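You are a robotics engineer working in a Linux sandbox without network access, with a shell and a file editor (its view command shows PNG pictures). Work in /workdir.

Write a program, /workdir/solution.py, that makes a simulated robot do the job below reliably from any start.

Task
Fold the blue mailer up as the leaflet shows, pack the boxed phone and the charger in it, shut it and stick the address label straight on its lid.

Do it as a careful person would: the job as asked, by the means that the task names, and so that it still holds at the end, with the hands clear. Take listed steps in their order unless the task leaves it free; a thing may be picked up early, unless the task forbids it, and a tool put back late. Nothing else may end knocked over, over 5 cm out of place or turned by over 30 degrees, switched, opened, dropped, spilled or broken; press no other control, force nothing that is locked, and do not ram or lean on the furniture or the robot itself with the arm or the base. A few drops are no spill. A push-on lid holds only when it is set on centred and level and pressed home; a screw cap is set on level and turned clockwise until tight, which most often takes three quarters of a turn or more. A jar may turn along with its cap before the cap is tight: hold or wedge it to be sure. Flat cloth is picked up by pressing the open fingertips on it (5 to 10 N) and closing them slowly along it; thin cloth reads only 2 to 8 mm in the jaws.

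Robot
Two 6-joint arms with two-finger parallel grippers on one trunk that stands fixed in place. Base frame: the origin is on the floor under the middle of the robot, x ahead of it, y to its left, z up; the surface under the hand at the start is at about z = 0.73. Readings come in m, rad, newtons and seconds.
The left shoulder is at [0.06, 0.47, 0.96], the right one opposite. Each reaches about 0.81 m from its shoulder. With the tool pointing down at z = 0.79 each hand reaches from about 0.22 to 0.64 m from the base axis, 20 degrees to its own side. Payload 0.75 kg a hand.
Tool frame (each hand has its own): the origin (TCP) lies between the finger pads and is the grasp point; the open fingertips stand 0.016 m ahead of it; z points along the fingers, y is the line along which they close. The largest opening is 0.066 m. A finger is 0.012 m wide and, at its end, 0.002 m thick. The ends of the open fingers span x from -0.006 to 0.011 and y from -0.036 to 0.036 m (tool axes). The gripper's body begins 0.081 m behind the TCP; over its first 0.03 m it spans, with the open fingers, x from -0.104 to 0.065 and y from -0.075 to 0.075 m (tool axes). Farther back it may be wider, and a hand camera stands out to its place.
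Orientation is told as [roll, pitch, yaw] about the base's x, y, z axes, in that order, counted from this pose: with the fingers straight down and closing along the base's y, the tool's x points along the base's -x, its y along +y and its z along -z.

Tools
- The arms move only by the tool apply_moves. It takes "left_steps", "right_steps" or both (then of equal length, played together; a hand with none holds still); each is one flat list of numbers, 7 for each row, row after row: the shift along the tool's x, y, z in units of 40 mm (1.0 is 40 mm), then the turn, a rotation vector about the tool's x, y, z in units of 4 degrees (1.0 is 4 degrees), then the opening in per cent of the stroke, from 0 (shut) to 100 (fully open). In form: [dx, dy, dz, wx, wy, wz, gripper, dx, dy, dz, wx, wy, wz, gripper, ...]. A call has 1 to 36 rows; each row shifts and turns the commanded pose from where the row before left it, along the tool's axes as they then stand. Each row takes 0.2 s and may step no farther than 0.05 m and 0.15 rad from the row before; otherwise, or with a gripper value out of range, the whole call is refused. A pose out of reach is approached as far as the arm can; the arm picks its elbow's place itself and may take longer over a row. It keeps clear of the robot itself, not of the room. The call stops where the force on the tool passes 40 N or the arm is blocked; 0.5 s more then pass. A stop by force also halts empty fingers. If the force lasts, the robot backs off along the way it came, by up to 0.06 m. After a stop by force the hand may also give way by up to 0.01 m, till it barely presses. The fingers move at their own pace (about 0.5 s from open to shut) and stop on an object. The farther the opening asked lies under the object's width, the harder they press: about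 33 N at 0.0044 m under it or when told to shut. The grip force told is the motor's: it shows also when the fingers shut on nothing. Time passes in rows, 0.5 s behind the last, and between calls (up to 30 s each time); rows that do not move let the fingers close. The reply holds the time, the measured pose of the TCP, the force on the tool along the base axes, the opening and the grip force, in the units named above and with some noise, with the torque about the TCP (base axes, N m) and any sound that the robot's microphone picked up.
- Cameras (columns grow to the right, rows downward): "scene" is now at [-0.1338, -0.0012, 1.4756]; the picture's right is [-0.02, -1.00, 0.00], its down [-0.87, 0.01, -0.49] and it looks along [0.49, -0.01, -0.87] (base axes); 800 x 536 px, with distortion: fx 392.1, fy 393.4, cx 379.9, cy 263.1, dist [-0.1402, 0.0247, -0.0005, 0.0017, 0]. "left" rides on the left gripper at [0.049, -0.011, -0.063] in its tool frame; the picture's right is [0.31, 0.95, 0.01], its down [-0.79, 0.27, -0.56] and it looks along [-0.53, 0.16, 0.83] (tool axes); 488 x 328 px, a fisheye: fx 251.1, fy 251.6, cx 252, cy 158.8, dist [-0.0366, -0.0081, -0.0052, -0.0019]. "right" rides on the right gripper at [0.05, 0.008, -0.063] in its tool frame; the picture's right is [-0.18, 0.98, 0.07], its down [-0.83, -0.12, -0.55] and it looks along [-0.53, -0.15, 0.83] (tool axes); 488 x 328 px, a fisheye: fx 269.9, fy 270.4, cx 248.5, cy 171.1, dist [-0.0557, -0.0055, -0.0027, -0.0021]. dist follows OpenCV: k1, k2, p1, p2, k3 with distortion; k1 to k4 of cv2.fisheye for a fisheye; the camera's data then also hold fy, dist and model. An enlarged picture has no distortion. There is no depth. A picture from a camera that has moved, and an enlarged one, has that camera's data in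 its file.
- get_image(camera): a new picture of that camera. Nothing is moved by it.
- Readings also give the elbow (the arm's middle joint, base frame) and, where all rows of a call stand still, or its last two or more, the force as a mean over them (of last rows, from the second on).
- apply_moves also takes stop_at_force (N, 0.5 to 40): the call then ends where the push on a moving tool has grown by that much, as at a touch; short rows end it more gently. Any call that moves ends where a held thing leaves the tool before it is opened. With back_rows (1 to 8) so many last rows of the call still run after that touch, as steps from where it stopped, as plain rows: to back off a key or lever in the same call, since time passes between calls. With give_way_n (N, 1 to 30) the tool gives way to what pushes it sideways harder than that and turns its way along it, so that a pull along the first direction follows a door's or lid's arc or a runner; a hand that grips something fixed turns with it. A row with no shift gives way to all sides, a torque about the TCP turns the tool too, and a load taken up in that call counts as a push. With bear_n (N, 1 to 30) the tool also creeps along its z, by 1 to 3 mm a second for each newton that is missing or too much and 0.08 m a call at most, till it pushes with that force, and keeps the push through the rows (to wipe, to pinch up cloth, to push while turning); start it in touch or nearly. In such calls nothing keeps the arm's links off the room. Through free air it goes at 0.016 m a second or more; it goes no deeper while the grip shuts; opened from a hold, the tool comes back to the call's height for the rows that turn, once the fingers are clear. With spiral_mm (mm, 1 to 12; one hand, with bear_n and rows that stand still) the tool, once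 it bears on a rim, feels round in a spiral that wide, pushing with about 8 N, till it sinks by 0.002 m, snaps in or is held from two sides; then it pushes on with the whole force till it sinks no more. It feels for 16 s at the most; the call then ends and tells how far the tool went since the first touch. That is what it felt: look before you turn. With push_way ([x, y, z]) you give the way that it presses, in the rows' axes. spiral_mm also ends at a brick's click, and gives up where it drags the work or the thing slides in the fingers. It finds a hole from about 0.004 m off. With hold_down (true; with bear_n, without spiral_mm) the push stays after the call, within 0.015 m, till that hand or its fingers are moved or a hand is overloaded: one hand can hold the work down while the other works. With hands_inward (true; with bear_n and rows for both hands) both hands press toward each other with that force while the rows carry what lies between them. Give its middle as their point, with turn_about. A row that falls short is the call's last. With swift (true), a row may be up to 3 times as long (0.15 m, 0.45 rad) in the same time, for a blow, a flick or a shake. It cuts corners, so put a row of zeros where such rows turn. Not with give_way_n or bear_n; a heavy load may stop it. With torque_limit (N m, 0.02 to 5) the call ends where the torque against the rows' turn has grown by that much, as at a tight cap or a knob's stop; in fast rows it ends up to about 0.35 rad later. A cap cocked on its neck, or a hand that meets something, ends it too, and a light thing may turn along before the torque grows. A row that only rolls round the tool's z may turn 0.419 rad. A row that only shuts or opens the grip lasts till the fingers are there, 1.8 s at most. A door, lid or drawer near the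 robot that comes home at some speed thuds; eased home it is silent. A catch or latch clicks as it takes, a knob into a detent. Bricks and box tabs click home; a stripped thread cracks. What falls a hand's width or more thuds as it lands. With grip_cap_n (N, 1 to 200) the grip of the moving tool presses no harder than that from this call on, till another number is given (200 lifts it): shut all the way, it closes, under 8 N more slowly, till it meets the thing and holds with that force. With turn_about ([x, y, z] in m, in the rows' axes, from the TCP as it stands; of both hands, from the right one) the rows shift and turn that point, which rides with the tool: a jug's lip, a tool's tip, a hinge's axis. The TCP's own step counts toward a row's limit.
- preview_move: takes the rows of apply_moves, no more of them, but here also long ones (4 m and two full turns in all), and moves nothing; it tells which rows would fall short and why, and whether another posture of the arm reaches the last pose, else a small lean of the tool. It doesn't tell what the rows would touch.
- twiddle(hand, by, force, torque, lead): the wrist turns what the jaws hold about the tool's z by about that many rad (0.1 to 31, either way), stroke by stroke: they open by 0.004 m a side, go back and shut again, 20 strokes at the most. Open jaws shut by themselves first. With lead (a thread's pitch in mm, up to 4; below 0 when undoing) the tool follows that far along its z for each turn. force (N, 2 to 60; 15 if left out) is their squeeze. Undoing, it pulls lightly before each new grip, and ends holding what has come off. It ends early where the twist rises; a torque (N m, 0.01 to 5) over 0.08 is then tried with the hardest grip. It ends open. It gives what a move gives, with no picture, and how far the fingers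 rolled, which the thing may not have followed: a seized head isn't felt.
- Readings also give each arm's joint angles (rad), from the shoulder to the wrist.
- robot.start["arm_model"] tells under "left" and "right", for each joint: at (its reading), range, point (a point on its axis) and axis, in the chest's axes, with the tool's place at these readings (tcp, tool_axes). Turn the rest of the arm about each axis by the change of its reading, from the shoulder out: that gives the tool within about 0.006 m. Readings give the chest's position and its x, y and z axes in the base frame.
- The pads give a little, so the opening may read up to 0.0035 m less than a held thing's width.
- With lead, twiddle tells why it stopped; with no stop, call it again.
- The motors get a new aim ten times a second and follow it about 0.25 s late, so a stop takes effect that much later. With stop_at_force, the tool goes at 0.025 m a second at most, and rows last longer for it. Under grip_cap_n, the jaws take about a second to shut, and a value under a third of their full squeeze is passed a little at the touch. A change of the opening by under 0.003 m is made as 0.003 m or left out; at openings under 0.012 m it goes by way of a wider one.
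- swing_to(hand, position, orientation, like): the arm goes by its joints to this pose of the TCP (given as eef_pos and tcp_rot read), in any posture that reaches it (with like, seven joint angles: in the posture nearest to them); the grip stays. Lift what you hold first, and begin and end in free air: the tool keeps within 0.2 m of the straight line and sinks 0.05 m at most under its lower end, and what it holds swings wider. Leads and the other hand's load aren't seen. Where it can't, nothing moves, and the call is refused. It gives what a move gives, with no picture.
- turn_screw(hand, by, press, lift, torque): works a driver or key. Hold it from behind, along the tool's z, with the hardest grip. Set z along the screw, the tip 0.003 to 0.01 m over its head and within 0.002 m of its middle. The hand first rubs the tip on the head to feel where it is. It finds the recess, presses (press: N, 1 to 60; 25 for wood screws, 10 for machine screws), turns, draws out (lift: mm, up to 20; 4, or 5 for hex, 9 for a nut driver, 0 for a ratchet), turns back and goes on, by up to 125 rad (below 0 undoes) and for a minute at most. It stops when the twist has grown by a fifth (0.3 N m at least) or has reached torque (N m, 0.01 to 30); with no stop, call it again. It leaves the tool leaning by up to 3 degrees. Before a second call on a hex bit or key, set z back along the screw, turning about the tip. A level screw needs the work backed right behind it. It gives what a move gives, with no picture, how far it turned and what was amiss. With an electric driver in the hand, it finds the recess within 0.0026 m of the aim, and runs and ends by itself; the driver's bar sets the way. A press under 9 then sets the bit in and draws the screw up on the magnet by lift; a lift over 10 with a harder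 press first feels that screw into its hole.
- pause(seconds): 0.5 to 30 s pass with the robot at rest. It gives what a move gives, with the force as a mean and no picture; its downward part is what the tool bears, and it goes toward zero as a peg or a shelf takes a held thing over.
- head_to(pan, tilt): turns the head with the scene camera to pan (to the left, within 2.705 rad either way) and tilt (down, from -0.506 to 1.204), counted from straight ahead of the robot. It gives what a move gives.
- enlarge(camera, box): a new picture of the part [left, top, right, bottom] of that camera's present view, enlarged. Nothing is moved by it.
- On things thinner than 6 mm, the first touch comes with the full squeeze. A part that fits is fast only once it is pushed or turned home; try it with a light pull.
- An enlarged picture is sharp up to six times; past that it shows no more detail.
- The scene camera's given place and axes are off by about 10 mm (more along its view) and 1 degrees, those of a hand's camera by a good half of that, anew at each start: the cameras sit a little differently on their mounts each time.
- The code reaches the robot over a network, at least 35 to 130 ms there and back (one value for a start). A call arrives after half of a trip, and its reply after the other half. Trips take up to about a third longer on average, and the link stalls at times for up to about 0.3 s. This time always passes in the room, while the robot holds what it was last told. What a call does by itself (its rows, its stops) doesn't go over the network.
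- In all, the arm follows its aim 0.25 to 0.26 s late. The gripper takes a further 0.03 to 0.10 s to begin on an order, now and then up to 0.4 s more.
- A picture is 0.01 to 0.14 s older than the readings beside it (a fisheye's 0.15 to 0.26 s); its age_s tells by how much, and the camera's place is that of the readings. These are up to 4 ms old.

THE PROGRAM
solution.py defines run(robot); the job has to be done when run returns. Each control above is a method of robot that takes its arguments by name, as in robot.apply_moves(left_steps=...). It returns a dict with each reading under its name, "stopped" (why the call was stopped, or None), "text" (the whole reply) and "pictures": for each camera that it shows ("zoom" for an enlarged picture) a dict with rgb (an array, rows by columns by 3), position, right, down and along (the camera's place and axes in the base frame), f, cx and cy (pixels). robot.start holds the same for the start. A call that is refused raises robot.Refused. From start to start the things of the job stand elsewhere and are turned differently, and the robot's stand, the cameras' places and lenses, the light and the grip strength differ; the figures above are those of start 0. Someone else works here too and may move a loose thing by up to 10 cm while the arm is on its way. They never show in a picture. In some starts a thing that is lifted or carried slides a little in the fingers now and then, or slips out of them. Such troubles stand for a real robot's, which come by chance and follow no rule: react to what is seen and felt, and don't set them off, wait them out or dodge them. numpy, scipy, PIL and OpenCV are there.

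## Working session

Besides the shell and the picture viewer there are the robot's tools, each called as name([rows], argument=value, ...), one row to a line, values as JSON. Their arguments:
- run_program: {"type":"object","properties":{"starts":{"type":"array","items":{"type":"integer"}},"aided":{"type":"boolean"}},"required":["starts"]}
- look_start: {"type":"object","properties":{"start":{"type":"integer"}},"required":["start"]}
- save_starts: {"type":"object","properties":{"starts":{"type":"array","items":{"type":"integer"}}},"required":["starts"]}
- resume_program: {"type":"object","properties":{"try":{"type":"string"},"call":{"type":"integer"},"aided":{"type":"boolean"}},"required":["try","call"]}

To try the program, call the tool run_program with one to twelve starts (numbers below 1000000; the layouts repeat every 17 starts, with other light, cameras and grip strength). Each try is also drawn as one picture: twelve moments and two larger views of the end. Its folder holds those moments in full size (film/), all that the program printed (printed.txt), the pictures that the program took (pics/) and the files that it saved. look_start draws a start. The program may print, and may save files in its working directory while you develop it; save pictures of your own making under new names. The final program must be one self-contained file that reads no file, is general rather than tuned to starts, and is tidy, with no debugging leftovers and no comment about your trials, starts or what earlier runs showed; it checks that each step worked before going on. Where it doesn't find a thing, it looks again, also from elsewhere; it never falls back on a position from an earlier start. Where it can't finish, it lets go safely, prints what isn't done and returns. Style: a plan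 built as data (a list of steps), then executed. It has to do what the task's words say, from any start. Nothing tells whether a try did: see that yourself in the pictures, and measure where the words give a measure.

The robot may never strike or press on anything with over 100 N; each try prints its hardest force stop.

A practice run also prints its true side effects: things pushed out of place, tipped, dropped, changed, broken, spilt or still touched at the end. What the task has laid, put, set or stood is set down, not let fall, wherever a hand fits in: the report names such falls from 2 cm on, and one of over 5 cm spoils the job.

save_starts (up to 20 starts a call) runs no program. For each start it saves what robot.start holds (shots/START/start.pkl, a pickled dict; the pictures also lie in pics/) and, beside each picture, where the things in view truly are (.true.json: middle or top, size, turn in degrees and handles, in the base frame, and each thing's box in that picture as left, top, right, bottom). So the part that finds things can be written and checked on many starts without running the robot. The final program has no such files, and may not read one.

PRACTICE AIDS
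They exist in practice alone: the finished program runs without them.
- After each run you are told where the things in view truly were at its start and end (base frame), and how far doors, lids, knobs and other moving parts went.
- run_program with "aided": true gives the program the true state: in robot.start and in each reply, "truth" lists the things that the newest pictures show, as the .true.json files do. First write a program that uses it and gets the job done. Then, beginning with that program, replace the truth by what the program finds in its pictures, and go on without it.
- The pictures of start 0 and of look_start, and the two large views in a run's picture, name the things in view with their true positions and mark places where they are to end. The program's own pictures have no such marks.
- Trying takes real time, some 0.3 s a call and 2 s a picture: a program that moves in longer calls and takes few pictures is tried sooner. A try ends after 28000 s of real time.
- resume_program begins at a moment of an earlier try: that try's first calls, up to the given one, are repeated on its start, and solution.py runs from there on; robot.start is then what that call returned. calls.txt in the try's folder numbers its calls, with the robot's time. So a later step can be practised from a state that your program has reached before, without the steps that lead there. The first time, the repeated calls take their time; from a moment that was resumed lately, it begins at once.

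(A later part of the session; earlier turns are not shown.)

```bash
cd /workdir && cat src/i_look.py src/j_plan.py
```

```text
class Looker(Packer):
    """Finds the things in the pictures and checks what the hands have done."""

    VIEWPOINTS = [(50, 150, 170, 0, 10, 180), (70, 150, 115, 0, 25, 180), (20, 170, 110, 90, 5, 140),
                  (40, 140, 130, 180, 25, 100), (80, 150, 105, 0, 0, 80), (40, 150, 120, 180, 25, 30),
                  (0, 140, 110, 30, 30, 90), (0, 130, 120, 100, 15, 200)]

    def __init__(self, body):
        super().__init__(body)
        self.wide = self.other_blue = self.seen = self.label_when_shut = None

    def aside(self, hand):
        return Aim(pose(DOWN, (0.26, 0.42 * SIDE[hand], 0.99)))

    def zoom(self, middle, half):
        pixel = self.wide.project(middle)
        half = np.array([1, 0.67]) * half * self.wide.f[0] / np.linalg.norm(middle - self.wide.T[:3, 3])
        pixel = np.clip(pixel, half, self.wide.size - half)
        return self.body.look("scene", [*pixel - half, *pixel + half])

    def sight_blank(self):
        """The flat blank's rough pose, and the head's picture of it with the rim that shows there."""
        for pan, tilt in ((0, 0.95), (0.25, 0.85), (-0.25, 0.85)):
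            self.body.call("head_to", pan=pan, tilt=tilt)
            self.wide = self.body.look("scene")
            blank, share = find_blank(self.wide, 0.73)
            view = self.zoom(apply(blank, mm(60, 0, 0)), 0.29)
            edges = match_blank(view, blank)
            if share > 0.5 and edges:
                return blank, (view, edges)
        raise Trouble("the flat mailer isn't in sight")

    def survey(self):
        """Find the blank, and calibrate the arms and cameras on pictures of it."""
        body = self.body
        for hand in HANDS:
            body.swing(hand, self.aside(hand).T)
        blank, first = self.sight_blank()
        blank, sightings = calibrate(body, [first], blank)
        middle = flat_pose(np.clip(blank[0, 3], 0.3, 0.36), np.clip(blank[1, 3], -0.05, 0.05), blank[2, 3], 0)
        for *tip, azimuth, tilt, spin in self.VIEWPOINTS:
            self.play({hand: [self.at(hand, tip, lean(azimuth, tilt, spin), 66, frame=middle)] for hand in HANDS}, rest=2)
            for hand in HANDS:
                body.arms[hand].learn_lag(body.reply)
                view = body.look(hand)
                sightings.append((view, match_blank(view, blank)))
        self.play({hand: [self.aside(hand)] for hand in HANDS})
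        view = self.zoom(apply(blank, mm(60, 0, 0)), 0.29)
        blank, sightings = calibrate(body, sightings + [(view, match_blank(view, blank))], blank)
        cameras = [view.camera for view, _ in sightings]
        if cameras.count("scene") < 2 or min(map(cameras.count, HANDS)) < 5:
            raise Trouble("the pictures of the flat mailer don't agree")
        self.box, self.seen, self.wide.T = blank, mailer_state(blank, self.angles), body.camera_pose(self.wide)
        card = cv2.dilate(Shape(self.seen, blank[2, 3], self.wide).silhouette(), disc(3))
        self.other_blue = cv2.dilate(np.uint8((blueness(self.wide.rgb) > 0.1 * self.wide.rgb[..., 2] + 4) & (card == 0)), disc(1))

    def tracker(self):
        pixels = self.wide.project(apply(self.box, card_points(self.angles)))
        view = self.zoom(self.wide.on_plane((pixels.min(0) + pixels.max(0)) / 2, self.box[2, 3])[0], 0.27)
        grid = np.stack(np.meshgrid(*(np.arange(0.5, size, 2) for size in view.size)), -1)
        other_blue = sample(self.other_blue, self.wide.project(apply(view.T, view.rays(grid))).reshape(grid.shape))
        other_blue = (cv2.resize(other_blue, tuple(view.size)) > 0) | cover(view, [self.things[PHONE].points()])
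        contents = apply(self.box, cuboid((-35, 35), (-70, 70), (10, 62)))
        return Tracker(view, self.box[2, 3], view.hidden | cover(view, [PLATFORM_EDGE, contents]), other_blue)

    def known_angles(self, changed):
        """The tuck flap stays flat till it is folded, and a locked side wall keeps the walls and its ears square."""
        known = {"flap": 0} if self.angles["flap"] == 0 else {}
        for hand in HANDS:
            if self.angles[hand + " inner"] == 180 and hand + " inner" not in changed:
                known.update(dict.fromkeys(("front", "back", hand + " front ear", hand + " back ear"), 90))
        return known

    def see(self, *changed):
        """Find the mailer's pose and the angles of its creases anew."""
        known = self.known_angles(changed)
        self.angles.update(known)
        for attempt in range(3):
            if attempt == 2:
                for hand in set(HANDS) - self.grips.keys():
                    self.go(hand, self.aside(hand))
            tracker, expected = self.tracker(), mailer_state(self.box, self.angles)
            state = tracker.fit(self.seen, expected, changed, known)
            self.box = flat_pose(*state[:2] / 1000, self.box[2, 3], np.radians(state[2]))
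            if np.hypot(*(state - expected)[:2]) < 25 and tracker.misfit(state) < 0.035 + 0.02 * attempt:
                self.angles.update(zip(CREASES, state[3:]), **known)
                self.angles.update({hand + " inner": 180 for hand in HANDS if self.angles[hand + " outer"] > 82})
                self.seen = mailer_state(self.box, self.angles)
                return
        raise Trouble("the mailer doesn't look as it should")

    def recognise_near(self, view, name, thing, least=0.6):
        return recognise(view, name, flat_pose(*thing.T[:2, 3], self.box[2, 3], yaw_of(thing.T)), (0.012, 0.012), 10, least)

    def locate(self, name):
        """Look for a thing beside the mailer: from the head, and failing that from the hand."""
        hand, table = "right" if name == LABEL else "left", pose(p=self.box[2, 3] * EZ)
        area = table @ pose(p=(0.44, 0.27 * SIDE[hand], 0))
        self.go(hand, self.aside(hand))
        thing = recognise(self.zoom(area[:3, 3], 0.33), name, area, (0.25, 0.3), 90, 0.4)
        thing = thing and self.recognise_near(self.zoom(thing.T[:3, 3], 0.12), name, thing)
        for x, y in ((270, 330), (410, 380), (540, 330), (540, 180), (410, 220), (270, 200)):
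            if not thing:
                self.go(hand, self.at(hand, (x, y, 170), lean(0, 0, 180), 66, frame=table), rest=2)
                thing = recognise(self.body.look(hand), name, table @ pose(p=mm(x + 20, y * SIDE[hand], 0)), (0.12, 0.15), 90)
        if not thing:
            raise Trouble(f"the {name} isn't in sight")
        self.things[name] = thing

    def clutter(self):
        """Points on the table's left part where other things show, and in the gaps between them."""
        view = self.zoom(np.array([0.44, 0.3, self.box[2, 3]]), 0.33)
        grid = np.stack(np.meshgrid(np.arange(0.25, 0.66, 0.002), np.arange(0.25, 0.56, 0.002), self.box[2, 3]), -1)[:, :, 0]
        pixels = view.project(grid)
        shades = np.log(sample(cv2.GaussianBlur(view.rgb, (0, 0), 1), pixels) + 10)
        edges = cv2.morphologyEx(shades, cv2.MORPH_GRADIENT, disc(1)).max(2) > 0.11
        known = view.hidden | cover(view, [PLATFORM_EDGE, self.things[PHONE].points(), self.things[CHARGER].points(),
                                           apply(self.box, 1.05 * card_points(self.angles))])
        edges = edges & view.inside(pixels) & (sample(np.uint8(known), pixels) == 0)
        parts = ndimage.label(cv2.dilate(np.uint8(edges), disc(4)))[0] * edges
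        edges = cv2.dilate(np.uint8(edges & (np.bincount(parts.ravel())[parts] > 40)), np.ones((25, 1)), anchor=(0, 24))
        edges = cv2.morphologyEx(np.pad(edges, 60), cv2.MORPH_CLOSE, np.ones((1, 61)))[60:-60, 60:-60]
        return grid[::3, ::3][edges[::3, ::3] > 0]

    def close_in(self, hand, name, approach):
        """Bring the hand up to a thing, and anew if the thing has been moved meanwhile."""
        unmoved = False
        for _ in range(5):
            before = self.things[name]
            path = approach(before)
            self.go(hand, *path, rest=2, grip={hand: path[0].opening})
            view = self.zoom(before.T[:3, 3], 0.12) if name == LABEL else self.body.look(hand)
            thing = self.recognise_near(view, name, before, least=0.45)
            if thing or unmoved:
                self.things[name] = thing or before
                return self.things[name]
            self.go(hand, path[0])
            self.locate(name)
            unmoved = np.abs(self.things[name].points() - before.points()).max() < 0.006
        raise Trouble(f"the {name} doesn't stay put")

    def shows(self, name, foot, reach, turn_range):
        """A thing's pose against the expected one, if the head sees it there, though maybe partly hidden."""
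        view = self.zoom(apply(foot, LOOKS[name].height * EZ), 0.12)
        thing = recognise(view, name, foot, reach, turn_range, 0.56 if name == CHARGER else 0.42)
        return thing and thing._replace(T=inv(foot) @ thing.T)

    def slipped(self, level):
        """How far (mm) to the left of the mailer's middle the held phone hangs."""
        phone = self.shows(PHONE, self.box @ flat_pose(0, 0, level / 1000, np.pi / 2), (0.04, 0.015), 9)
        return 1000 * phone.T[0, 3] if phone else 0

    def packed(self, name, level):
        return bool(self.shows(name, self.box @ flat_pose(0, 0, level / 1000, np.pi / 2), (0.05, 0.02), 90))

    def straightened(self, frame, azimuth):
        """Where to aim so that the label comes to lie in this frame, however it sits in the fingers."""
        held = self.body.where("right") @ inv(self.on_label(np.eye(4), azimuth, 0).T)
        pinch, droop = mm(-30, -19, 0), turn(turn(EZ, 40)[:, 1], 8)
        label = self.shows(LABEL, held @ pose(droop, pinch - droop @ (pinch + FEEDER_HEIGHT * EZ)), (0.02, 0.02), 24)
        if not label:
            raise Trouble("the label isn't in the fingers")
        return frame @ inv(flat_pose(*label.T[:2, 3], 0, yaw_of(label.T)))

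    def label_on_lid(self):
        return self.shows(LABEL, self.box @ self.LABEL_PLACE @ pose(p=-FEEDER_HEIGHT * EZ), (0.015, 0.04), 15)

    def labelled(self):
        label = self.label_on_lid()
        return bool(label) and abs(yaw_of(label.T)) < np.radians(8)

    def stays_shut(self):
        """A lid that rises would carry the label away from where it showed under the pressing hand."""
        before, now = self.label_when_shut, self.label_on_lid()
        return bool(before and now) and abs(now.T[0, 3] - before.T[0, 3]) < 0.0015


class Rehearsal(Packer):
    """Goes through steps without moving, and notes where the hands and the card would be, in the mailer's frame."""

    def __init__(self, job, steps):
        super().__init__(copy.copy(job.body))
        self.body.arms = copy.deepcopy(job.body.arms)
        self.box, self.angles = flat_pose(0.34, 0, job.box[2, 3], 0), dict(job.angles)
        self.poses, self.points = {hand: [] for hand in HANDS}, [card_points(self.angles)]
        for hand, arm in self.body.arms.items():
            arm.goal, arm.adrift = self.rest_aim(hand), False
            self.go(hand, arm.goal)
        self.move_mailer(self.box @ pose(p=mm(0, 1, 0)))
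        for step in steps:
            step.action(self, *step.arguments)
            self.park_free_hands()
            self.angles.update(step.expected())
            self.points.append(card_points(self.angles))
        if self.angles["flap"] < 45:
            self.move_mailer(self.box @ pose(p=mm(0, 1, 0)))
        points = np.vstack(self.points)
        points = points[points[:, 2].argsort()]
        self.points = points[np.unique(np.round(points[:, :2] / 0.008), axis=0, return_index=True)[1]]

    def play(self, paths, **options):
        for aims in self.body.waypoints(paths, 0.03, 0):
            for hand, aim in zip(paths, aims):
                self.body.arms[hand].goal, self.body.arms[hand].opening = aim, aim.opening
                self.poses[hand].append(inv(self.box) @ aim.T)
                self.points.append(apply(self.poses[hand][-1], wireframe(hand_parts(hand, aim.opening), 5)))

    def wait(self, seconds):
        pass

    def gripped(self, hand, what, low=1, high=4):
        return (low + high) / 2

    def miss(self, hand):
        return np.zeros(3)

    def pick(self, name):
        return 55

    def slipped(self, level):
        return 0

    def peel(self):
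        return 109

    def straightened(self, frame, azimuth):
        return frame

    def label_on_lid(self):
        return None

    def margins(self, box, obstacles):
        """The room (about mm) that joints and obstacles would leave with the mailer at this pose."""
        margins = [1000 * block.clearance(apply(box, self.points)).min() - 5 for block in obstacles]
        above = self.points[self.points[:, 2] > 0.02]
        margins.append(1000 * PLATFORM.clearance(apply(box, above)).min() - 2)
        for hand, poses in self.poses.items():
            margins += joint_room(hand, box @ np.array(poses[::3]))
        return np.array(margins)


class Job(Looker):
    """Chooses where to work, and carries out and checks the steps."""

    def work_pose(self, rehearsal, box, angles, enough=6):
        """The pose for the mailer, within an unhindered push from this one, that leaves the rehearsed steps most room."""
        def cost(T):
            lack = np.maximum(24 - rehearsal.margins(T, obstacles), 0)
            return np.sqrt((lack ** 2).sum()) + 12 * abs(yaw_of(T)) + 30 * np.linalg.norm(T[:3, 3] - box[:3, 3])

        def unhindered(T):
            room = [min(block.clearance(apply(blend(box, T, s), card)).min() for block in obstacles[1:])
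                    for s in np.linspace(0, 1, 8)]
            return min(room) > min(0.008, room[0] - 0.002)

        obstacles, card = [BACKDROP, self.things[LABEL], feeder_of(self.things[LABEL])], card_points(angles)
        best = np.array([0.35, 0.03, 0])
        for pitch, count in ((0.025, 4), (0.01, 2), (0.004, 1)):
            near = best + pitch * np.array(list(product(range(-count, count + 1), repeat=3))) * [1, 1, 5]
            poses = sorted([box] + [flat_pose(x, y, box[2, 3], yaw) for x, y, yaw in near], key=cost)
            goal = next(filter(unhindered, poses))
            best = np.array([*goal[:2, 3], yaw_of(goal)])
        room = [rehearsal.margins(T, obstacles).min() for T in (box, goal)]
        return box if room[0] > min(enough, room[1] - 4) else goal

    def make_room(self, steps):
        """Move the mailer to a good place for a whole stage, or again when it has drifted into a tight one."""
        for enough in (6 if steps in PLAN else -1, 1):
            if "flap" in self.grips.values():
                return
            goal = self.work_pose(Rehearsal(self, steps), self.box, self.angles, enough)
            if goal is self.box:
                return
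            self.move_mailer(goal)
            self.park_free_hands()
            self.see()

    def swept(self):
        """The points near the table that the card and the hands will pass in the course of the job."""
        ahead, points = copy.copy(self), []
        for steps in PLAN:
            rehearsal = Rehearsal(ahead, steps)
            goal = self.work_pose(rehearsal, ahead.box, ahead.angles)
            points += [apply(blend(ahead.box, goal, s), card_points(ahead.angles)) for s in np.linspace(0.2, 1, 5)]
            points.append(apply(goal, rehearsal.points))
            ahead.box, ahead.angles = goal, rehearsal.angles
        points = np.vstack(points)
        points = points[points[:, 2] < self.box[2, 3] + 0.03]
        return np.unique(np.round(points / 0.006) * 0.006 * [1, 1, 0], axis=0)

    def clear_table(self):
        """Slide the phone and the charger out of the way of the folding and into easy reach."""
        def lack(name, shift):
            thing, other = self.things[name], self.things[CHARGER if name == PHONE else PHONE]
            way = [thing._replace(T=pose(p=s * shift) @ thing.T) for s in np.linspace(0, 1, 6)]
            passing = [block.clearance(np.vstack([blank, other.points(), clutter]) * [1, 1, 0]).min() for block in way]
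            (near, _, _), (far, left, _) = way[-1].points().min(0), way[-1].points().max(0)
            return np.maximum([0.014 - way[-1].clearance(swept).min(),
                               0.035 - way[-1].clearance(other.points() * [1, 1, 0]).min(),
                               -way[-1]._replace(size=mm(40, 92, 0)).clearance(clutter).min(initial=1),
                               np.linalg.norm((way[-1].T[:3, 3] - shoulder("left"))[:2]) - 0.56,
                               3 * (min(0.006, passing[0] - 0.001) - min(passing)),
                               min(0.22 - near, -shift[0]), NEAREST - way[-1].T[0, 3],
                               min(far - 0.58, shift[0]), min(left - 0.46, shift[1])], 0).sum()

        for name in (LABEL, PHONE, CHARGER):
            self.locate(name)
        self.go("left", self.aside("left"))
        swept, blank, clutter = self.swept(), apply(self.box, card_points(self.angles)), self.clutter()
        shifts = [mm(x, y, 0) for x in range(-165, 166, 15) for y in range(-75, 256, 15)]
        for name in sorted((PHONE, CHARGER), key=lambda name: -self.things[name].T[1, 3]) * 2:
            now = lack(name, np.zeros(3))
            if now > 0.005:
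                shift = min(shifts, key=lambda shift: lack(name, shift) + 0.05 * np.linalg.norm(shift))
                if lack(name, shift) < now - 0.004:
                    self.slide(name, self.things[name].T[:3, 3] + shift + 0.006 * unit(shift))
                    self.locate(name)
        self.park_free_hands()
        self.see()

    def stand_clear(self):
        """Let go of everything safely and bring the hands to rest."""
        if self.box is None:
            return
        for _ in range(4):
            with suppress(Trouble):
                for hand in HANDS:
                    self.withdraw(hand)
                return self.park(**self.spins)
        raise Trouble("the hands can't be brought to rest")

    def withdraw(self, hand):
        T, width = self.body.arms[hand].goal.T, 1000 * self.body.reply[hand + "_grip_width"]
        if self.grips.get(hand) in (PHONE, CHARGER) and width > 30:
            self.grips.pop(hand)
            self.go(hand, Aim(pose(p=(self.box[2, 3] + TIP + 0.004 - T[2, 3]) * EZ) @ T), step=5, stop_at_force=12)
        if not any(np.allclose(T, aim.T, atol=0.03) for aim in (self.rest_aim(hand), self.aside(hand))):
            self.release(hand, min(66, width + 14))

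    def done(self, step, slack):
        if callable(step.goal):
            return step.goal(self, *step.arguments)
        return all(low - slack <= self.angles[name] <= high + slack for name, (low, _, high) in step.goal.items())

    def prepare(self, step):
        for attempt in range(3):
            try:
                return step.action(self)
            except Trouble as trouble:
                print(f"{step.name}: {trouble}")
                self.stand_clear()
        raise Trouble("it didn't work in three tries")

    def carry_out(self, step, following):
        if not callable(step.goal) and self.done(step, 0):
            return
        for attempt in range(4):
            try:
                self.make_room([step] + following)
                step.action(self, *step.arguments)
                self.park_free_hands()
            except Trouble as trouble:
                print(f"{step.name}: {trouble}")
                self.stand_clear()
            self.angles.update(step.expected())
            self.see(*step.expected())
            if self.done(step, attempt):
                return
        raise Trouble("it didn't work in four tries")


class Step(namedtuple("Step", "name action arguments goal")):
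    """The goal is a check, or gives for some creases the least, the usual and the greatest angle afterwards."""

    def expected(self):
        return {} if callable(self.goal) else {name: usual for name, (_, usual, _) in self.goal.items()}


PREPARATION = [Step("find the mailer", Job.survey, (), {}), Step("find the things and make room", Job.clear_table, (), {})]

# The steps of one stage are done with the mailer in one place.
PLAN = [
    [Step("lift the edge of a wing", Job.prise_wing, (), {"left wing": (7, 11, 40)}),
     Step("raise the back wall", Job.raise_back, (), {"back": (44, 50, 100)})],
    [Step("crease the front wall", Job.crease_front, (), {"front": (8, 15, 100)}),
     Step("fold the front wall up", Job.fold_front, (), {"front": (81, 88, 105)}),
     Step("fold the back wall up", Job.fold_back, (), {"back": (70, 80, 100)}),
     *[Step(f"fold the {hand} {wall} ear in", action, (hand,), {f"{hand} {wall} ear": (78, 90, 115)})
       for wall, action in (("back", Job.fold_back_ear), ("front", Job.fold_front_ear)) for hand in HANDS]],
    [Step("bend the lid back", Job.open_lid_wide, (), {"lid": (-55, -34, -26)})],
    *[[Step(f"crease the {hand} side wall", Job.crease_side, (hand,), {hand + " outer": (6, 11, 95)}),
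       Step(f"raise the {hand} side wall", Job.raise_side, (hand,), {hand + " outer": (24, 40, 95)}),
       Step(f"roll and lock the {hand} side wall", Job.roll_side, (hand,),
            {hand + " outer": (85, 90, 95), hand + " inner": (174, 180, 186)})] for hand in HANDS[::-1]],
    [Step("pack the boxed phone", Job.pack, (PHONE, 3), Job.packed),
     Step("pack the charger", Job.pack, (CHARGER, 20), Job.packed)],
    [Step("fold the tuck flap", Job.fold_flap, (), {"flap": (62, 75, 110)}),
     *[Step(f"fold the {hand} wing", Job.fold_wing, (hand,), {hand + " wing": (84, 92, 120)}) for hand in HANDS[::-1]],
     Step("shut the lid", Job.shut_lid, (), {"lid": (86, 90, 96), "flap": (80, 90, 110)}),
     Step("stick the address label on", Job.lay_label, (), Job.labelled),
     Step("press the lid home", Job.press_home, (), Job.stays_shut)]]


def run(robot):
    job = Job(Body(robot))
    todo = [step.name for stage in [PREPARATION] + PLAN for step in stage]
    try:
        for step in PREPARATION:
            job.prepare(step)
            todo.pop(0)
        for stage in PLAN:
            for number, step in enumerate(stage, 1):
                job.carry_out(step, stage[number:])
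                todo.pop(0)
        print("The mailer is packed, shut and labelled.")
    except Trouble as trouble:
        print(f"Stopped: {trouble}. Not done: {'; '.join(todo)}.")
        with suppress(Trouble):
            job.stand_clear()
```

```bash
cd /workdir && cat src/c_cam.py src/e_panels.py src/f_track.py src/g_things.py
```

```text
# The cameras

class View:
    """One picture with its lens; T is the camera's pose (right, down, along)."""

    def __init__(self, picture):
        self.rgb = np.asarray(picture["rgb"], np.float32)
        axes = np.column_stack([picture[k] for k in ("right", "down", "along")])
        self.T = pose(Rotation.from_matrix(axes).as_matrix(), picture["position"])
        self.f = np.array([picture["f"], picture.get("fy") or picture["f"]], float)
        self.c = np.array([picture["cx"], picture["cy"]], float)
        self.fisheye = picture.get("model") == "fisheye"
        self.k = np.zeros(5) if picture.get("dist") is None else np.asarray(picture["dist"], float)
        self.size = np.array(self.rgb.shape[1::-1])

    def project(self, points, T=None):
        P = apply(inv(self.T if T is None else T), points)
        k = self.k
        if self.fisheye:
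            r = np.hypot(P[..., 0], P[..., 1]) + 1e-12
            t = np.minimum(np.arctan2(r, P[..., 2]), 1.3)
            scale = t * (1 + t ** 2 * (k[0] + t ** 2 * (k[1] + t ** 2 * (k[2] + t ** 2 * k[3])))) / r
            return P[..., :2] * (scale * np.where(t < 1.3, 1, 3))[..., None] * self.f + self.c
        x, y = np.moveaxis(P[..., :2] / np.maximum(P[..., 2:], 1e-3), -1, 0)
        r2 = np.minimum(x * x + y * y, 2.5)
        g = 1 + r2 * (k[0] + r2 * (k[1] + r2 * k[4]))
        return np.stack([x * g + 2 * k[2] * x * y + k[3] * (r2 + 2 * x * x),
                         y * g + 2 * k[3] * x * y + k[2] * (r2 + 2 * y * y)], -1) * self.f + self.c

    def rays(self, pixels):
        """Unit rays in the camera's own axes."""
        K = np.array([[self.f[0], 0, self.c[0]], [0, self.f[1], self.c[1]], [0, 0, 1]])
        pixels = np.asarray(pixels, float).reshape(-1, 1, 2)
        if self.fisheye:
            flat = cv2.fisheye.undistortPoints(pixels, K, self.k)
        else:
            flat = cv2.undistortPointsIter(pixels, K, self.k, None, None, (cv2.TERM_CRITERIA_COUNT, 20, 0))
        rays = np.column_stack([flat[:, 0], np.ones(len(flat))])
        return rays / np.linalg.norm(rays, axis=1, keepdims=True)

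    def on_plane(self, pixels, z, T=None):
        T = self.T if T is None else T
        rays = self.rays(pixels) @ T[:3, :3].T
        return T[:3, 3] + rays * ((z - T[2, 3]) / np.minimum(rays[:, 2:], -0.02))

    def inside(self, pixels, margin=3):
        return ((pixels >= margin) & (pixels <= self.size - 1 - margin)).all(-1)


def sample(image, pixels):
    pixels = np.asarray(pixels, np.float32)
    return cv2.remap(image, pixels[..., 0], pixels[..., 1], cv2.INTER_LINEAR, borderMode=cv2.BORDER_REPLICATE)


def disc(radius):
    return cv2.getStructuringElement(cv2.MORPH_ELLIPSE, (2 * radius + 1,) * 2)


def cover(view, solids):
    """The part of a picture that convex solids take up, with a margin."""
    image = np.zeros(view.size[::-1], np.uint8)
    for corners in solids:
        cv2.fillConvexPoly(image, cv2.convexHull(np.int32(view.project(corners))), 1)
    return cv2.dilate(image, disc(12)) > 0


def blueness(rgb):
    return np.minimum(rgb[..., 2] - 0.5 * (rgb[..., 0] + rgb[..., 1]), 3.0 * (rgb[..., 2] - rgb[..., 1]))


def blue_mask(rgb):
    rgb = cv2.GaussianBlur(rgb, (0, 0), 1.0)
    return blueness(rgb) > 0.24 * rgb[..., 2] + 6


# The mailer as panels on creases

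def both_halves(*half):
    return [*half, *((x, -y) for x, y in half[::-1])]


def panel_table():
    """Each panel's parent, a point and the direction of its crease, and its corners, all in the flat blank."""
    table = {
        "floor": (None, (0, 0), EX, both_halves((-51.5, 93.4), (51.5, 93.4))),
        "front": ("floor", (-51.5, 0), EY, both_halves((-99, 0), (-102.2, 7.8), (-110, 11), (-110, 90), (-51.5, 90))[1:]),
        "back": ("floor", (51.5, 0), -EY, both_halves((51.5, 90), (110, 90))),
        "lid": ("back", (110.4, 0), -EY, both_halves((110.4, 82.5), (209.5, 82.5))),
        "flap": ("lid", (209.5, 0), -EY, both_halves((209.5, 77.7), (241.5, 77.7), (249.6, 75.5), (256.4, 70.6),
                                                     (261, 63.5), (262.6, 56)))}
    ear = [(54.7, 90), (54.7, 133), (58, 136.8), (92.1, 136.8), (106.8, 112.3), (108.3, 90)]
    for side, s in SIDE.items():
        for name, parent, y, corners in (
                ("front ear", "front", 90, [(-x, y) for x, y in ear[::-1]]), ("back ear", "back", 90, ear),
                ("outer", "floor", 93.4, [(-53, 93.4), (-53, 152.3), (53, 152.3), (53, 93.4)]),
                ("top", side + " outer", 152.3, [(-49.2, 152.3), (-49, 159), (49, 159), (49.2, 152.3)]),
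                ("inner", side + " top", 159, [(-49, 159), (-45.9, 215.1), (45.9, 215.1), (49, 159)]),
                ("wing", "lid", 82, [(111.5, 82), (115.3, 94.6), (121.4, 105.4), (131.2, 115.3), (142.5, 124.3),
                                     (155.5, 131.8), (185.5, 131.8), (203.5, 82)])):
            table[f"{side} {name}"] = (parent, (0, s * y), s * EX, [(x, s * y) for x, y in corners][::int(s)])
    return {name: (parent, mm(*pivot, 1.5), axis, mm(*corners)) for name, (parent, pivot, axis, corners) in table.items()}


PANELS = panel_table()


def crease_angle(name, angles):
    """The angle given for an inner wall is that of its whole roll, which it shares with the wall's top."""
    side, _, part = name.partition(" ")
    if part not in ("top", "inner"):
        return angles.get(name, 0)
    roll = angles.get(side + " inner", 0)
    return min(0.75 * roll, 90) if part == "top" else max(0.25 * roll, roll - 90)


def panel_pose(name, angles):
    """Carries points of the flat blank to where they are with the creases at these angles (degrees)."""
    parent, pivot, axis, _ = PANELS[name]
    if parent is None:
        return np.eye(4)
    R = rotv(axis * np.radians(crease_angle(name, angles)))
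    return panel_pose(parent, angles) @ pose(R, pivot - R @ pivot)


def slab(name, angles):
    """The corners of a panel's outer and inner face."""
    corners = PANELS[name][3]
    return apply(panel_pose(name, angles), [np.column_stack([corners, [z] * len(corners)]) for z in (0, CARD)])


def card_points(angles):
    return np.vstack([np.linspace(face, np.roll(face, 1, 0), 8).reshape(-1, 3)
                      for face in (slab(name, angles)[0] for name in PANELS)])


def spot(panel, angles, point):
    """Where a point of the flat blank lies now (mm), and the normal of its panel's inner face."""
    T = panel_pose(panel, angles)
    return 1000 * apply(T, mm(*point)), T[:3, 2]


FINGER = np.array([(2 + x * (6 + 0.36 * up), y * (2 + 0.33 * up), -up)
                   for up in range(0, 61, 2) for x in (-1, 0, 1) for y in (0, 1)])


def touching(panel, angles, place, axes, fingers=(-1, 1)):
    """As spot, for a fingertip over a place on a panel's outer face when the finger just touches that face."""
    points = np.vstack([FINGER * [1, f, 1] for f in fingers]) @ axes.T @ panel_pose(panel, angles)[:3, :3] + [*place, 0]
    corners = np.float32(1000 * PANELS[panel][3])
    depth = max([z for x, y, z in points if cv2.pointPolygonTest(corners, (x, y), False) > 0], default=0)
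    return spot(panel, angles, (*place, -depth))


# Following the mailer in the scene camera's pictures

def crease_range(name):
    ranges = {"ear": (-25, 135), "inner": (-15, 183), "outer": (-1, 93), "lid": (-70, 93), "wing": (-30, 130),
              "flap": (-30, 130)}
    return ranges.get(name.split()[-1], (-1, 120))


CREASES = [name for name in PANELS if name != "floor" and not name.endswith("top")]


def panel_at(points):
    """The number of the panel at places of the flat blank, -1 for none."""
    cells = np.clip(np.round(points[..., :2] * 2000 + 600), 0, 1199).astype(int)
    return PANEL_MAP[cells[..., 1], cells[..., 0]]


def panel_rims():
    """A map of the panels, and points round each panel with its number and the way out of it."""
    panel_map, rows = np.full((1200, 1200), -1, np.int16), []
    for number, (*_, corners) in enumerate(PANELS.values()):
        cv2.fillPoly(panel_map, [np.round(corners * 2000 + 600).astype(np.int32)], number)
        sense = np.sign(cv2.contourArea(np.float32(corners), oriented=True))
        for a, b in zip(corners, np.roll(corners, -1, 0)):
            n = max(1, round(np.linalg.norm(b - a) / 0.005))
            rows += [(number, [*a + (b - a) * (i + 0.5) / n, CARD / 2], sense * np.cross([*unit(b - a), 0], EZ))
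                     for i in range(n)]
    return panel_map, *map(np.array, zip(*rows))


PANEL_MAP, EDGE_PANEL, EDGE, EDGE_OUT = panel_rims()
EDGE_IS_CUT = (panel_at(EDGE + 0.001 * EDGE_OUT) < 0) & (np.abs(EDGE[:, 0]) > 0.056)


def distance_to(mask):
    return cv2.distanceTransform(np.uint8(mask == 0), cv2.DIST_L2, cv2.DIST_MASK_PRECISE)


def lookup(image, pixels):
    return ndimage.map_coordinates(image, pixels.T[::-1], order=1, mode="nearest")


def mailer_state(box, angles):
    """The mailer's x and y in mm, then its turn and the creases in degrees."""
    return np.r_[1000 * box[:2, 3], np.degrees(yaw_of(box)), [angles[name] for name in CREASES]]


class Shape:
    """The mailer in one state, as a camera would see it."""

    def __init__(self, state, table, view):
        self.view, self.angles = view, dict(zip(CREASES, state[3:]))
        poses = {"floor": flat_pose(*state[:2] / 1000, table, np.radians(state[2]))}
        for name, (parent, pivot, axis, _) in list(PANELS.items())[1:]:
            R = rotv(axis * np.radians(crease_angle(name, self.angles)))
            poses[name] = poses[parent] @ pose(R, pivot - R @ pivot)
        self.poses = np.array(list(poses.values()))
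        self.eyes = np.einsum("pij,pi->pj", self.poses[:, :3, :3], view.T[:3, 3] - self.poses[:, :3, 3])
        self.facing = np.sign(self.eyes[:, 2] - CARD / 2) * CARD / 2

    def edge_points(self, chosen, on_face=False):
        T, lift = self.poses[EDGE_PANEL[chosen]], on_face * self.facing[EDGE_PANEL[chosen], None] * EZ
        return np.einsum("nij,nj->ni", T[:, :3, :3], EDGE[chosen] + lift) + T[:, :3, 3]

    def silhouette(self, scale=1):
        image = np.zeros(self.view.size[::-1] // scale, np.uint8)
        faces = [corners @ T[:3, :2].T + T[:3, 2] * (CARD / 2 + z) + T[:3, 3]
                 for (*_, corners), T, z in zip(PANELS.values(), self.poses, self.facing)]
        pixels = np.round(((self.view.project(np.vstack(faces)) + 0.5) / scale - 0.5) * 16).astype(np.int32)
        for face in np.split(pixels, np.cumsum([len(face) for face in faces[:-1]])):
            cv2.fillPoly(image, [face], 1, shift=4)
        return image

    def outline(self):
        """The edge points that lie on the silhouette's border."""
        inner = cv2.erode(cv2.dilate(self.silhouette(), disc(6)), disc(8))
        return np.flatnonzero(lookup(np.float32(inner), self.view.project(self.edge_points(slice(None), True))) < 0.5)

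    def cuts(self):
        """The points of cut edges that face the camera with no panel in between."""
        sight = self.eyes[EDGE_PANEL] - EDGE
        chosen = np.flatnonzero(EDGE_IS_CUT & ((sight * EDGE_OUT).sum(1) > 0.3 * np.linalg.norm(sight, axis=1)))
        local = (self.edge_points(chosen) - self.poses[:, None, :3, 3]) @ self.poses[:, :3, :3]
        sight = self.eyes[:, None] - local
        share = (CARD / 2 - local[..., 2:]) / sight[..., 2:]
        hidden = (share[..., 0] > 0.003) & (panel_at(local + share * sight) == np.arange(len(PANELS))[:, None])
        return chosen[~hidden.any(0)]


class Tracker:
    """Fits the mailer's state to the blue in one picture and to the thin brown lines of its cut edges."""

    def __init__(self, view, table, hidden, other_blue):
        self.view, self.table = view, table
        blue, level = np.uint8(blue_mask(view.rgb)), blueness(cv2.GaussianBlur(view.rgb, (0, 0), 1))
        past_halfway = 2 * level > cv2.dilate(level, disc(4)) + cv2.erode(level, disc(4))
        blue = cv2.erode(blue, disc(2)) | cv2.dilate(blue, disc(2)) & past_halfway
        card = cv2.morphologyEx(cv2.morphologyEx(blue, cv2.MORPH_CLOSE, disc(6)), cv2.MORPH_OPEN, disc(2))
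        dark = np.uint8(view.rgb.max(2) < 0.55 * np.median(view.rgb[..., 2][card > 0]))
        enclosed = ndimage.binary_fill_holes(card | cv2.morphologyEx(dark, cv2.MORPH_OPEN, disc(4)) & ~hidden)
        hidden = (hidden | enclosed) & (card == 0)
        unknown = np.pad((hidden | other_blue & (card > 0))[1:-1, 1:-1], 1, constant_values=True)
        self.card = np.float32(2.0 * card - 1) * ~unknown
        self.clear = distance_to(unknown)
        self.to_outline = cv2.GaussianBlur(distance_to(card) - distance_to(1 - card) + card - 0.5, (0, 0), 1)
        warmth = cv2.GaussianBlur(view.rgb[..., 0] - 0.8 * view.rgb[..., 2], (0, 0), 1.5)
        lines = (cv2.morphologyEx(warmth, cv2.MORPH_TOPHAT, disc(7)) > 12) & (warmth > 0) & (self.to_outline < -2)
        self.to_cut = cv2.GaussianBlur(distance_to(lines) - distance_to(~lines), (0, 0), 1.5) + 2.5
        self.cut = (np.exp(-(self.to_cut / 6) ** 2) - 0.4) * (self.to_outline < -4) * (self.clear > 3)
        self.coarse = cv2.resize(self.card, tuple(view.size // 2), interpolation=cv2.INTER_AREA)

    def shape(self, state):
        return Shape(state, self.table, self.view)

    def score(self, state):
        shape = self.shape(state)
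        cuts = self.view.project(shape.edge_points(shape.cuts()))
        return 4 * np.vdot(self.coarse, np.float32(shape.silhouette(2))) + 100 * lookup(self.cut, cuts).sum()

    def search(self, state):
        """The state with the mailer pushed and turned to where its silhouette fits best."""
        card = np.pad(cv2.resize(self.card, tuple(self.view.size // 4), interpolation=cv2.INTER_AREA), 50)
        middle, trials = np.array([*state[:2] / 1000, self.table]), [state]
        for yaw in range(-32, 33, 4):
            trial = state + yaw * np.eye(len(state))[2]
            fit = cv2.matchTemplate(card, np.float32(self.shape(trial).silhouette(4)), cv2.TM_CCORR)
            shift = 4 * (np.array(cv2.minMaxLoc(fit)[3]) - 50)
            trial[:2] = 1000 * self.view.on_plane(self.view.project(middle) + shift, self.table)[0, :2]
            trials.append(trial)
        return max(trials, key=self.score)

    def scan(self, state, name, expected, trust):
        """The state with one crease at the angle that fits best; a tie goes to the expected angle."""
        i = 3 + CREASES.index(name)
        trials = [np.r_[state[:i], angle, state[i + 1:]] for angle in (state[i], *span(*crease_range(name), 5))]
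        return max(trials, key=lambda trial: self.score(trial) - trust * np.log1p(abs(trial[i] - expected[i]) / 5))

    def refine(self, state, expected, spread, tolerances):
        def errors(x):
            shape = self.shape(x)
            off = np.r_[lookup(self.to_outline, self.view.project(shape.edge_points(outline, True))),
                        lookup(self.to_cut, self.view.project(shape.edge_points(cuts)))]
            return np.r_[off / np.hypot(1, off / tolerance), 3 * (x - expected) / spread]

        low, high = np.array([(-np.inf, np.inf)] * 3 + [crease_range(name) for name in CREASES]).T
        for tolerance in tolerances:
            shape = self.shape(state)
            outline, cuts = shape.outline(), shape.cuts()
            pixels = self.view.project(shape.edge_points(outline, True))
            outline = outline[lookup(self.clear, pixels) > 2 + np.abs(lookup(self.to_outline, pixels))]
            cuts = np.setdiff1d(cuts[lookup(self.cut, self.view.project(shape.edge_points(cuts))) != 0], outline)
            state = least_squares(errors, np.clip(state, low + 0.1, high - 0.1), bounds=(low, high), max_nfev=8).x
        return state

    def fit(self, before, expected, changed, known):
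        """Begin at the expected state; if that doesn't explain the picture, also as if the last step had failed."""
        spread = np.array([20, 20, 8] + [25 if name in changed else 0.1 if name in known else 5 if abs(angle) > 5 else 1.5
                                         for name, angle in zip(CREASES, expected[3:])])
        fits, free = [], [name for name in CREASES if name not in known]
        for share, moved in product((1, 0, 0.5), (True, False)):
            state = np.r_[expected[:3], (before + share * (expected - before))[3:]]
            state = self.search(state) if moved else state
            for names, tolerances in ((changed, (8, 4)), (free, (5, 2.5, 1.5))):
                for name in names:
                    state = self.scan(state, name, expected, 30 if name in changed else 200)
                state = self.refine(state, expected, np.hypot(spread, state - expected), tolerances)
            fits.append(state)
            if self.misfit(state) < 0.008:
                break
        return max(fits, key=self.score)

    def misfit(self, state):
        """The share of the card that a state doesn't account for."""
        wrong = np.uint8(self.card * (2.0 * self.shape(state).silhouette() - 1) < 0)
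        return cv2.morphologyEx(wrong, cv2.MORPH_OPEN, disc(3)).sum() / max(1, (self.card > 0).sum())


# The phone, the charger and the label's feeder

PHONE, CHARGER, LABEL = "boxed phone", "charger", "address label"
FEEDER_HEIGHT = 0.0755


class Block(namedtuple("Block", "T size")):
    """An upright cuboid; T is the pose of the middle of its top, with x along its length."""

    def clearance(self, points):
        inside = apply(inv(self.T), points)
        return np.maximum((np.abs(inside[..., :2]) - self.size[:2] / 2).max(-1), inside[..., 2])

    def points(self):
        return apply(self.T, wireframe(cuboid((-500, 500), (-500, 500), (-1000, 0)) * self.size))


def feeder_of(label):
    return Block(label.T @ pose(p=mm(45, 0, 0)), mm(118, 120, 75))


PLATFORM = Block(pose(p=(-0.31, 0, 0.833)), np.array([1.0, 2.0, 0.1]))
PLATFORM_EDGE = cuboid((100, 192), (-550, 550), (833,))
BACKDROP = Block(pose(p=(1.1, 0, 1.1)), np.array([1.0, 2.0, 0.4]))

# A thing's usual size, the height of the outline that it shows and that outline's size, and its least contrast.
Look = namedtuple("Look", "size height outline contrast")
LOOKS = {PHONE: Look(mm(132, 56, 17), 0.017, mm(132, 56), 0.06),
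         CHARGER: Look(mm(57, 41, 17), 0.0085, mm(62, 46), 0.4),
         LABEL: Look(mm(76, 56, 0), FEEDER_HEIGHT, mm(76, 56), 0.4)}


def standing_out(name, rgb):
    """A picture in which the thing is lighter than what lies round it."""
    red, green, blue = np.moveaxis(np.log(cv2.GaussianBlur(rgb, (0, 0), 0.7) + 10), -1, 0)
    if name == PHONE:
        return (green + blue) / 2 + np.clip(2 * (np.minimum(green, blue) - red) - 0.1, 0, 0.4)
    if name == CHARGER:
        return -np.where(blue_mask(rgb), np.percentile(blue, 70), np.maximum(red, blue))
    return red


def find_outline(view, name, T, reach, turns):
    """The best place for a thing's outline in the plane of T, within reach of it, and how well its four sides show."""
    look, cell = LOOKS[name], 0.002
    light, (a, b) = standing_out(name, view.rgb), np.round(look.outline / 2 / cell).astype(int)
    band = 3 if name == CHARGER else 1
    half = np.hypot(*reach) + look.outline[0] / 2 + 0.02
    grid = np.stack([*np.meshgrid(*[np.arange(-half, half, cell)] * 2, [0], indexing="ij")], -1)[:, :, 0]
    best = (-np.inf, T)
    for yaw in np.radians(turns):
        places = grid @ rot_z(yaw).T
        pixels = view.project(apply(T, places))
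        top, seen = sample(light, pixels), view.inside(pixels) & (sample(np.uint8(view.hidden), pixels) == 0)
        sides = []
        for (axis, far, length), s in product(((0, a, (2 * b - 3, 1)), (1, b, (1, 2 * a - 3))), (1, -1)):
            step = np.tanh((np.roll(top, s * band, axis) - np.roll(top, -s * (band + 1), axis)) / look.contrast)
            sides.append(np.roll(cv2.blur(step * seen, length), -s * far, axis))
        score = np.where((np.abs(places[..., :2]) <= reach).all(-1), 0.75 * np.mean(sides, 0) + 0.25 * np.min(sides, 0), -1)
        if score.max() > best[0]:
            best = (score.max(), T @ pose(rot_z(yaw), places.reshape(-1, 3)[score.argmax()]))
    return best[::-1]


def fit_outline(view, name, T, outline):
    """The exact pose and size of an outline that lies near T, and the share of it that shows."""
    light, steps = standing_out(name, view.rgb), np.arange(-8, 8.01, 0.25)
    normals = np.repeat([EX, -EX, EY, -EY], [10, 10, 20, 20], 0)
    along = np.cross(EZ, normals) * np.concatenate([np.linspace(-0.8, 0.8, n) for n in (10, 10, 20, 20)])[:, None]
    size = 1000 * np.array([*outline, 0])
    for width in (5, 2.5):
        rim = (normals + along) * size / 2
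        pixels = view.project(apply(T, (rim[:, None] + steps[:, None] * normals[:, None]) / 1000))
        fall = -8 * ndimage.gaussian_filter1d(sample(light, pixels), 2, axis=1, order=1) / LOOKS[name].contrast
        weighted = np.log1p(np.maximum(fall, 0)) / (1 + 0.3 * (steps / width) ** 2)
        good = (weighted.max(1) > 0.25) & view.inside(pixels).all(1)
        terms = np.column_stack([normals[:, :2], np.cross(rim, normals)[:, 2] / 50, np.abs(normals[:, :2]) / 2])[good]
        fit = least_squares(lambda x: np.r_[terms @ x - steps[weighted.argmax(1)][good], 0.02 * x[:3],
                                            np.tile(0.2 * (x[3:] + size[:2] - 1000 * outline), 6)],
                            np.zeros(5), loss="soft_l1" if width > 3 else "cauchy", f_scale=0.5)
        T, size = T @ flat_pose(*fit.x[:2] / 1000, 0, fit.x[2] / 50), size + [*fit.x[3:], 0]
    return T, size[:2] / 1000, (np.abs(fit.fun[:good.sum()]) < 1).sum() / len(good)


def recognise(view, name, foot, reach, turn_range, least=0.6):
    """A thing as a block, if it shows within reach of the pose that its foot should have."""
    look = LOOKS[name]
    T, score = find_outline(view, name, foot @ pose(p=look.height * EZ), reach, span(-turn_range, turn_range, 3))
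    T, outline, share = fit_outline(view, name, T, look.outline)
    inside = view.project(apply(T, cuboid(*[range(-300, 301, 100)] * 2, (0,)) * [*outline, 0]))
    if min(score, share) < least or lookup(np.float32(blue_mask(view.rgb)), inside).mean() > 0.35:
        return None
    return Block(T @ pose(p=max(0, look.size[2] - look.height) * EZ), look.size)
```

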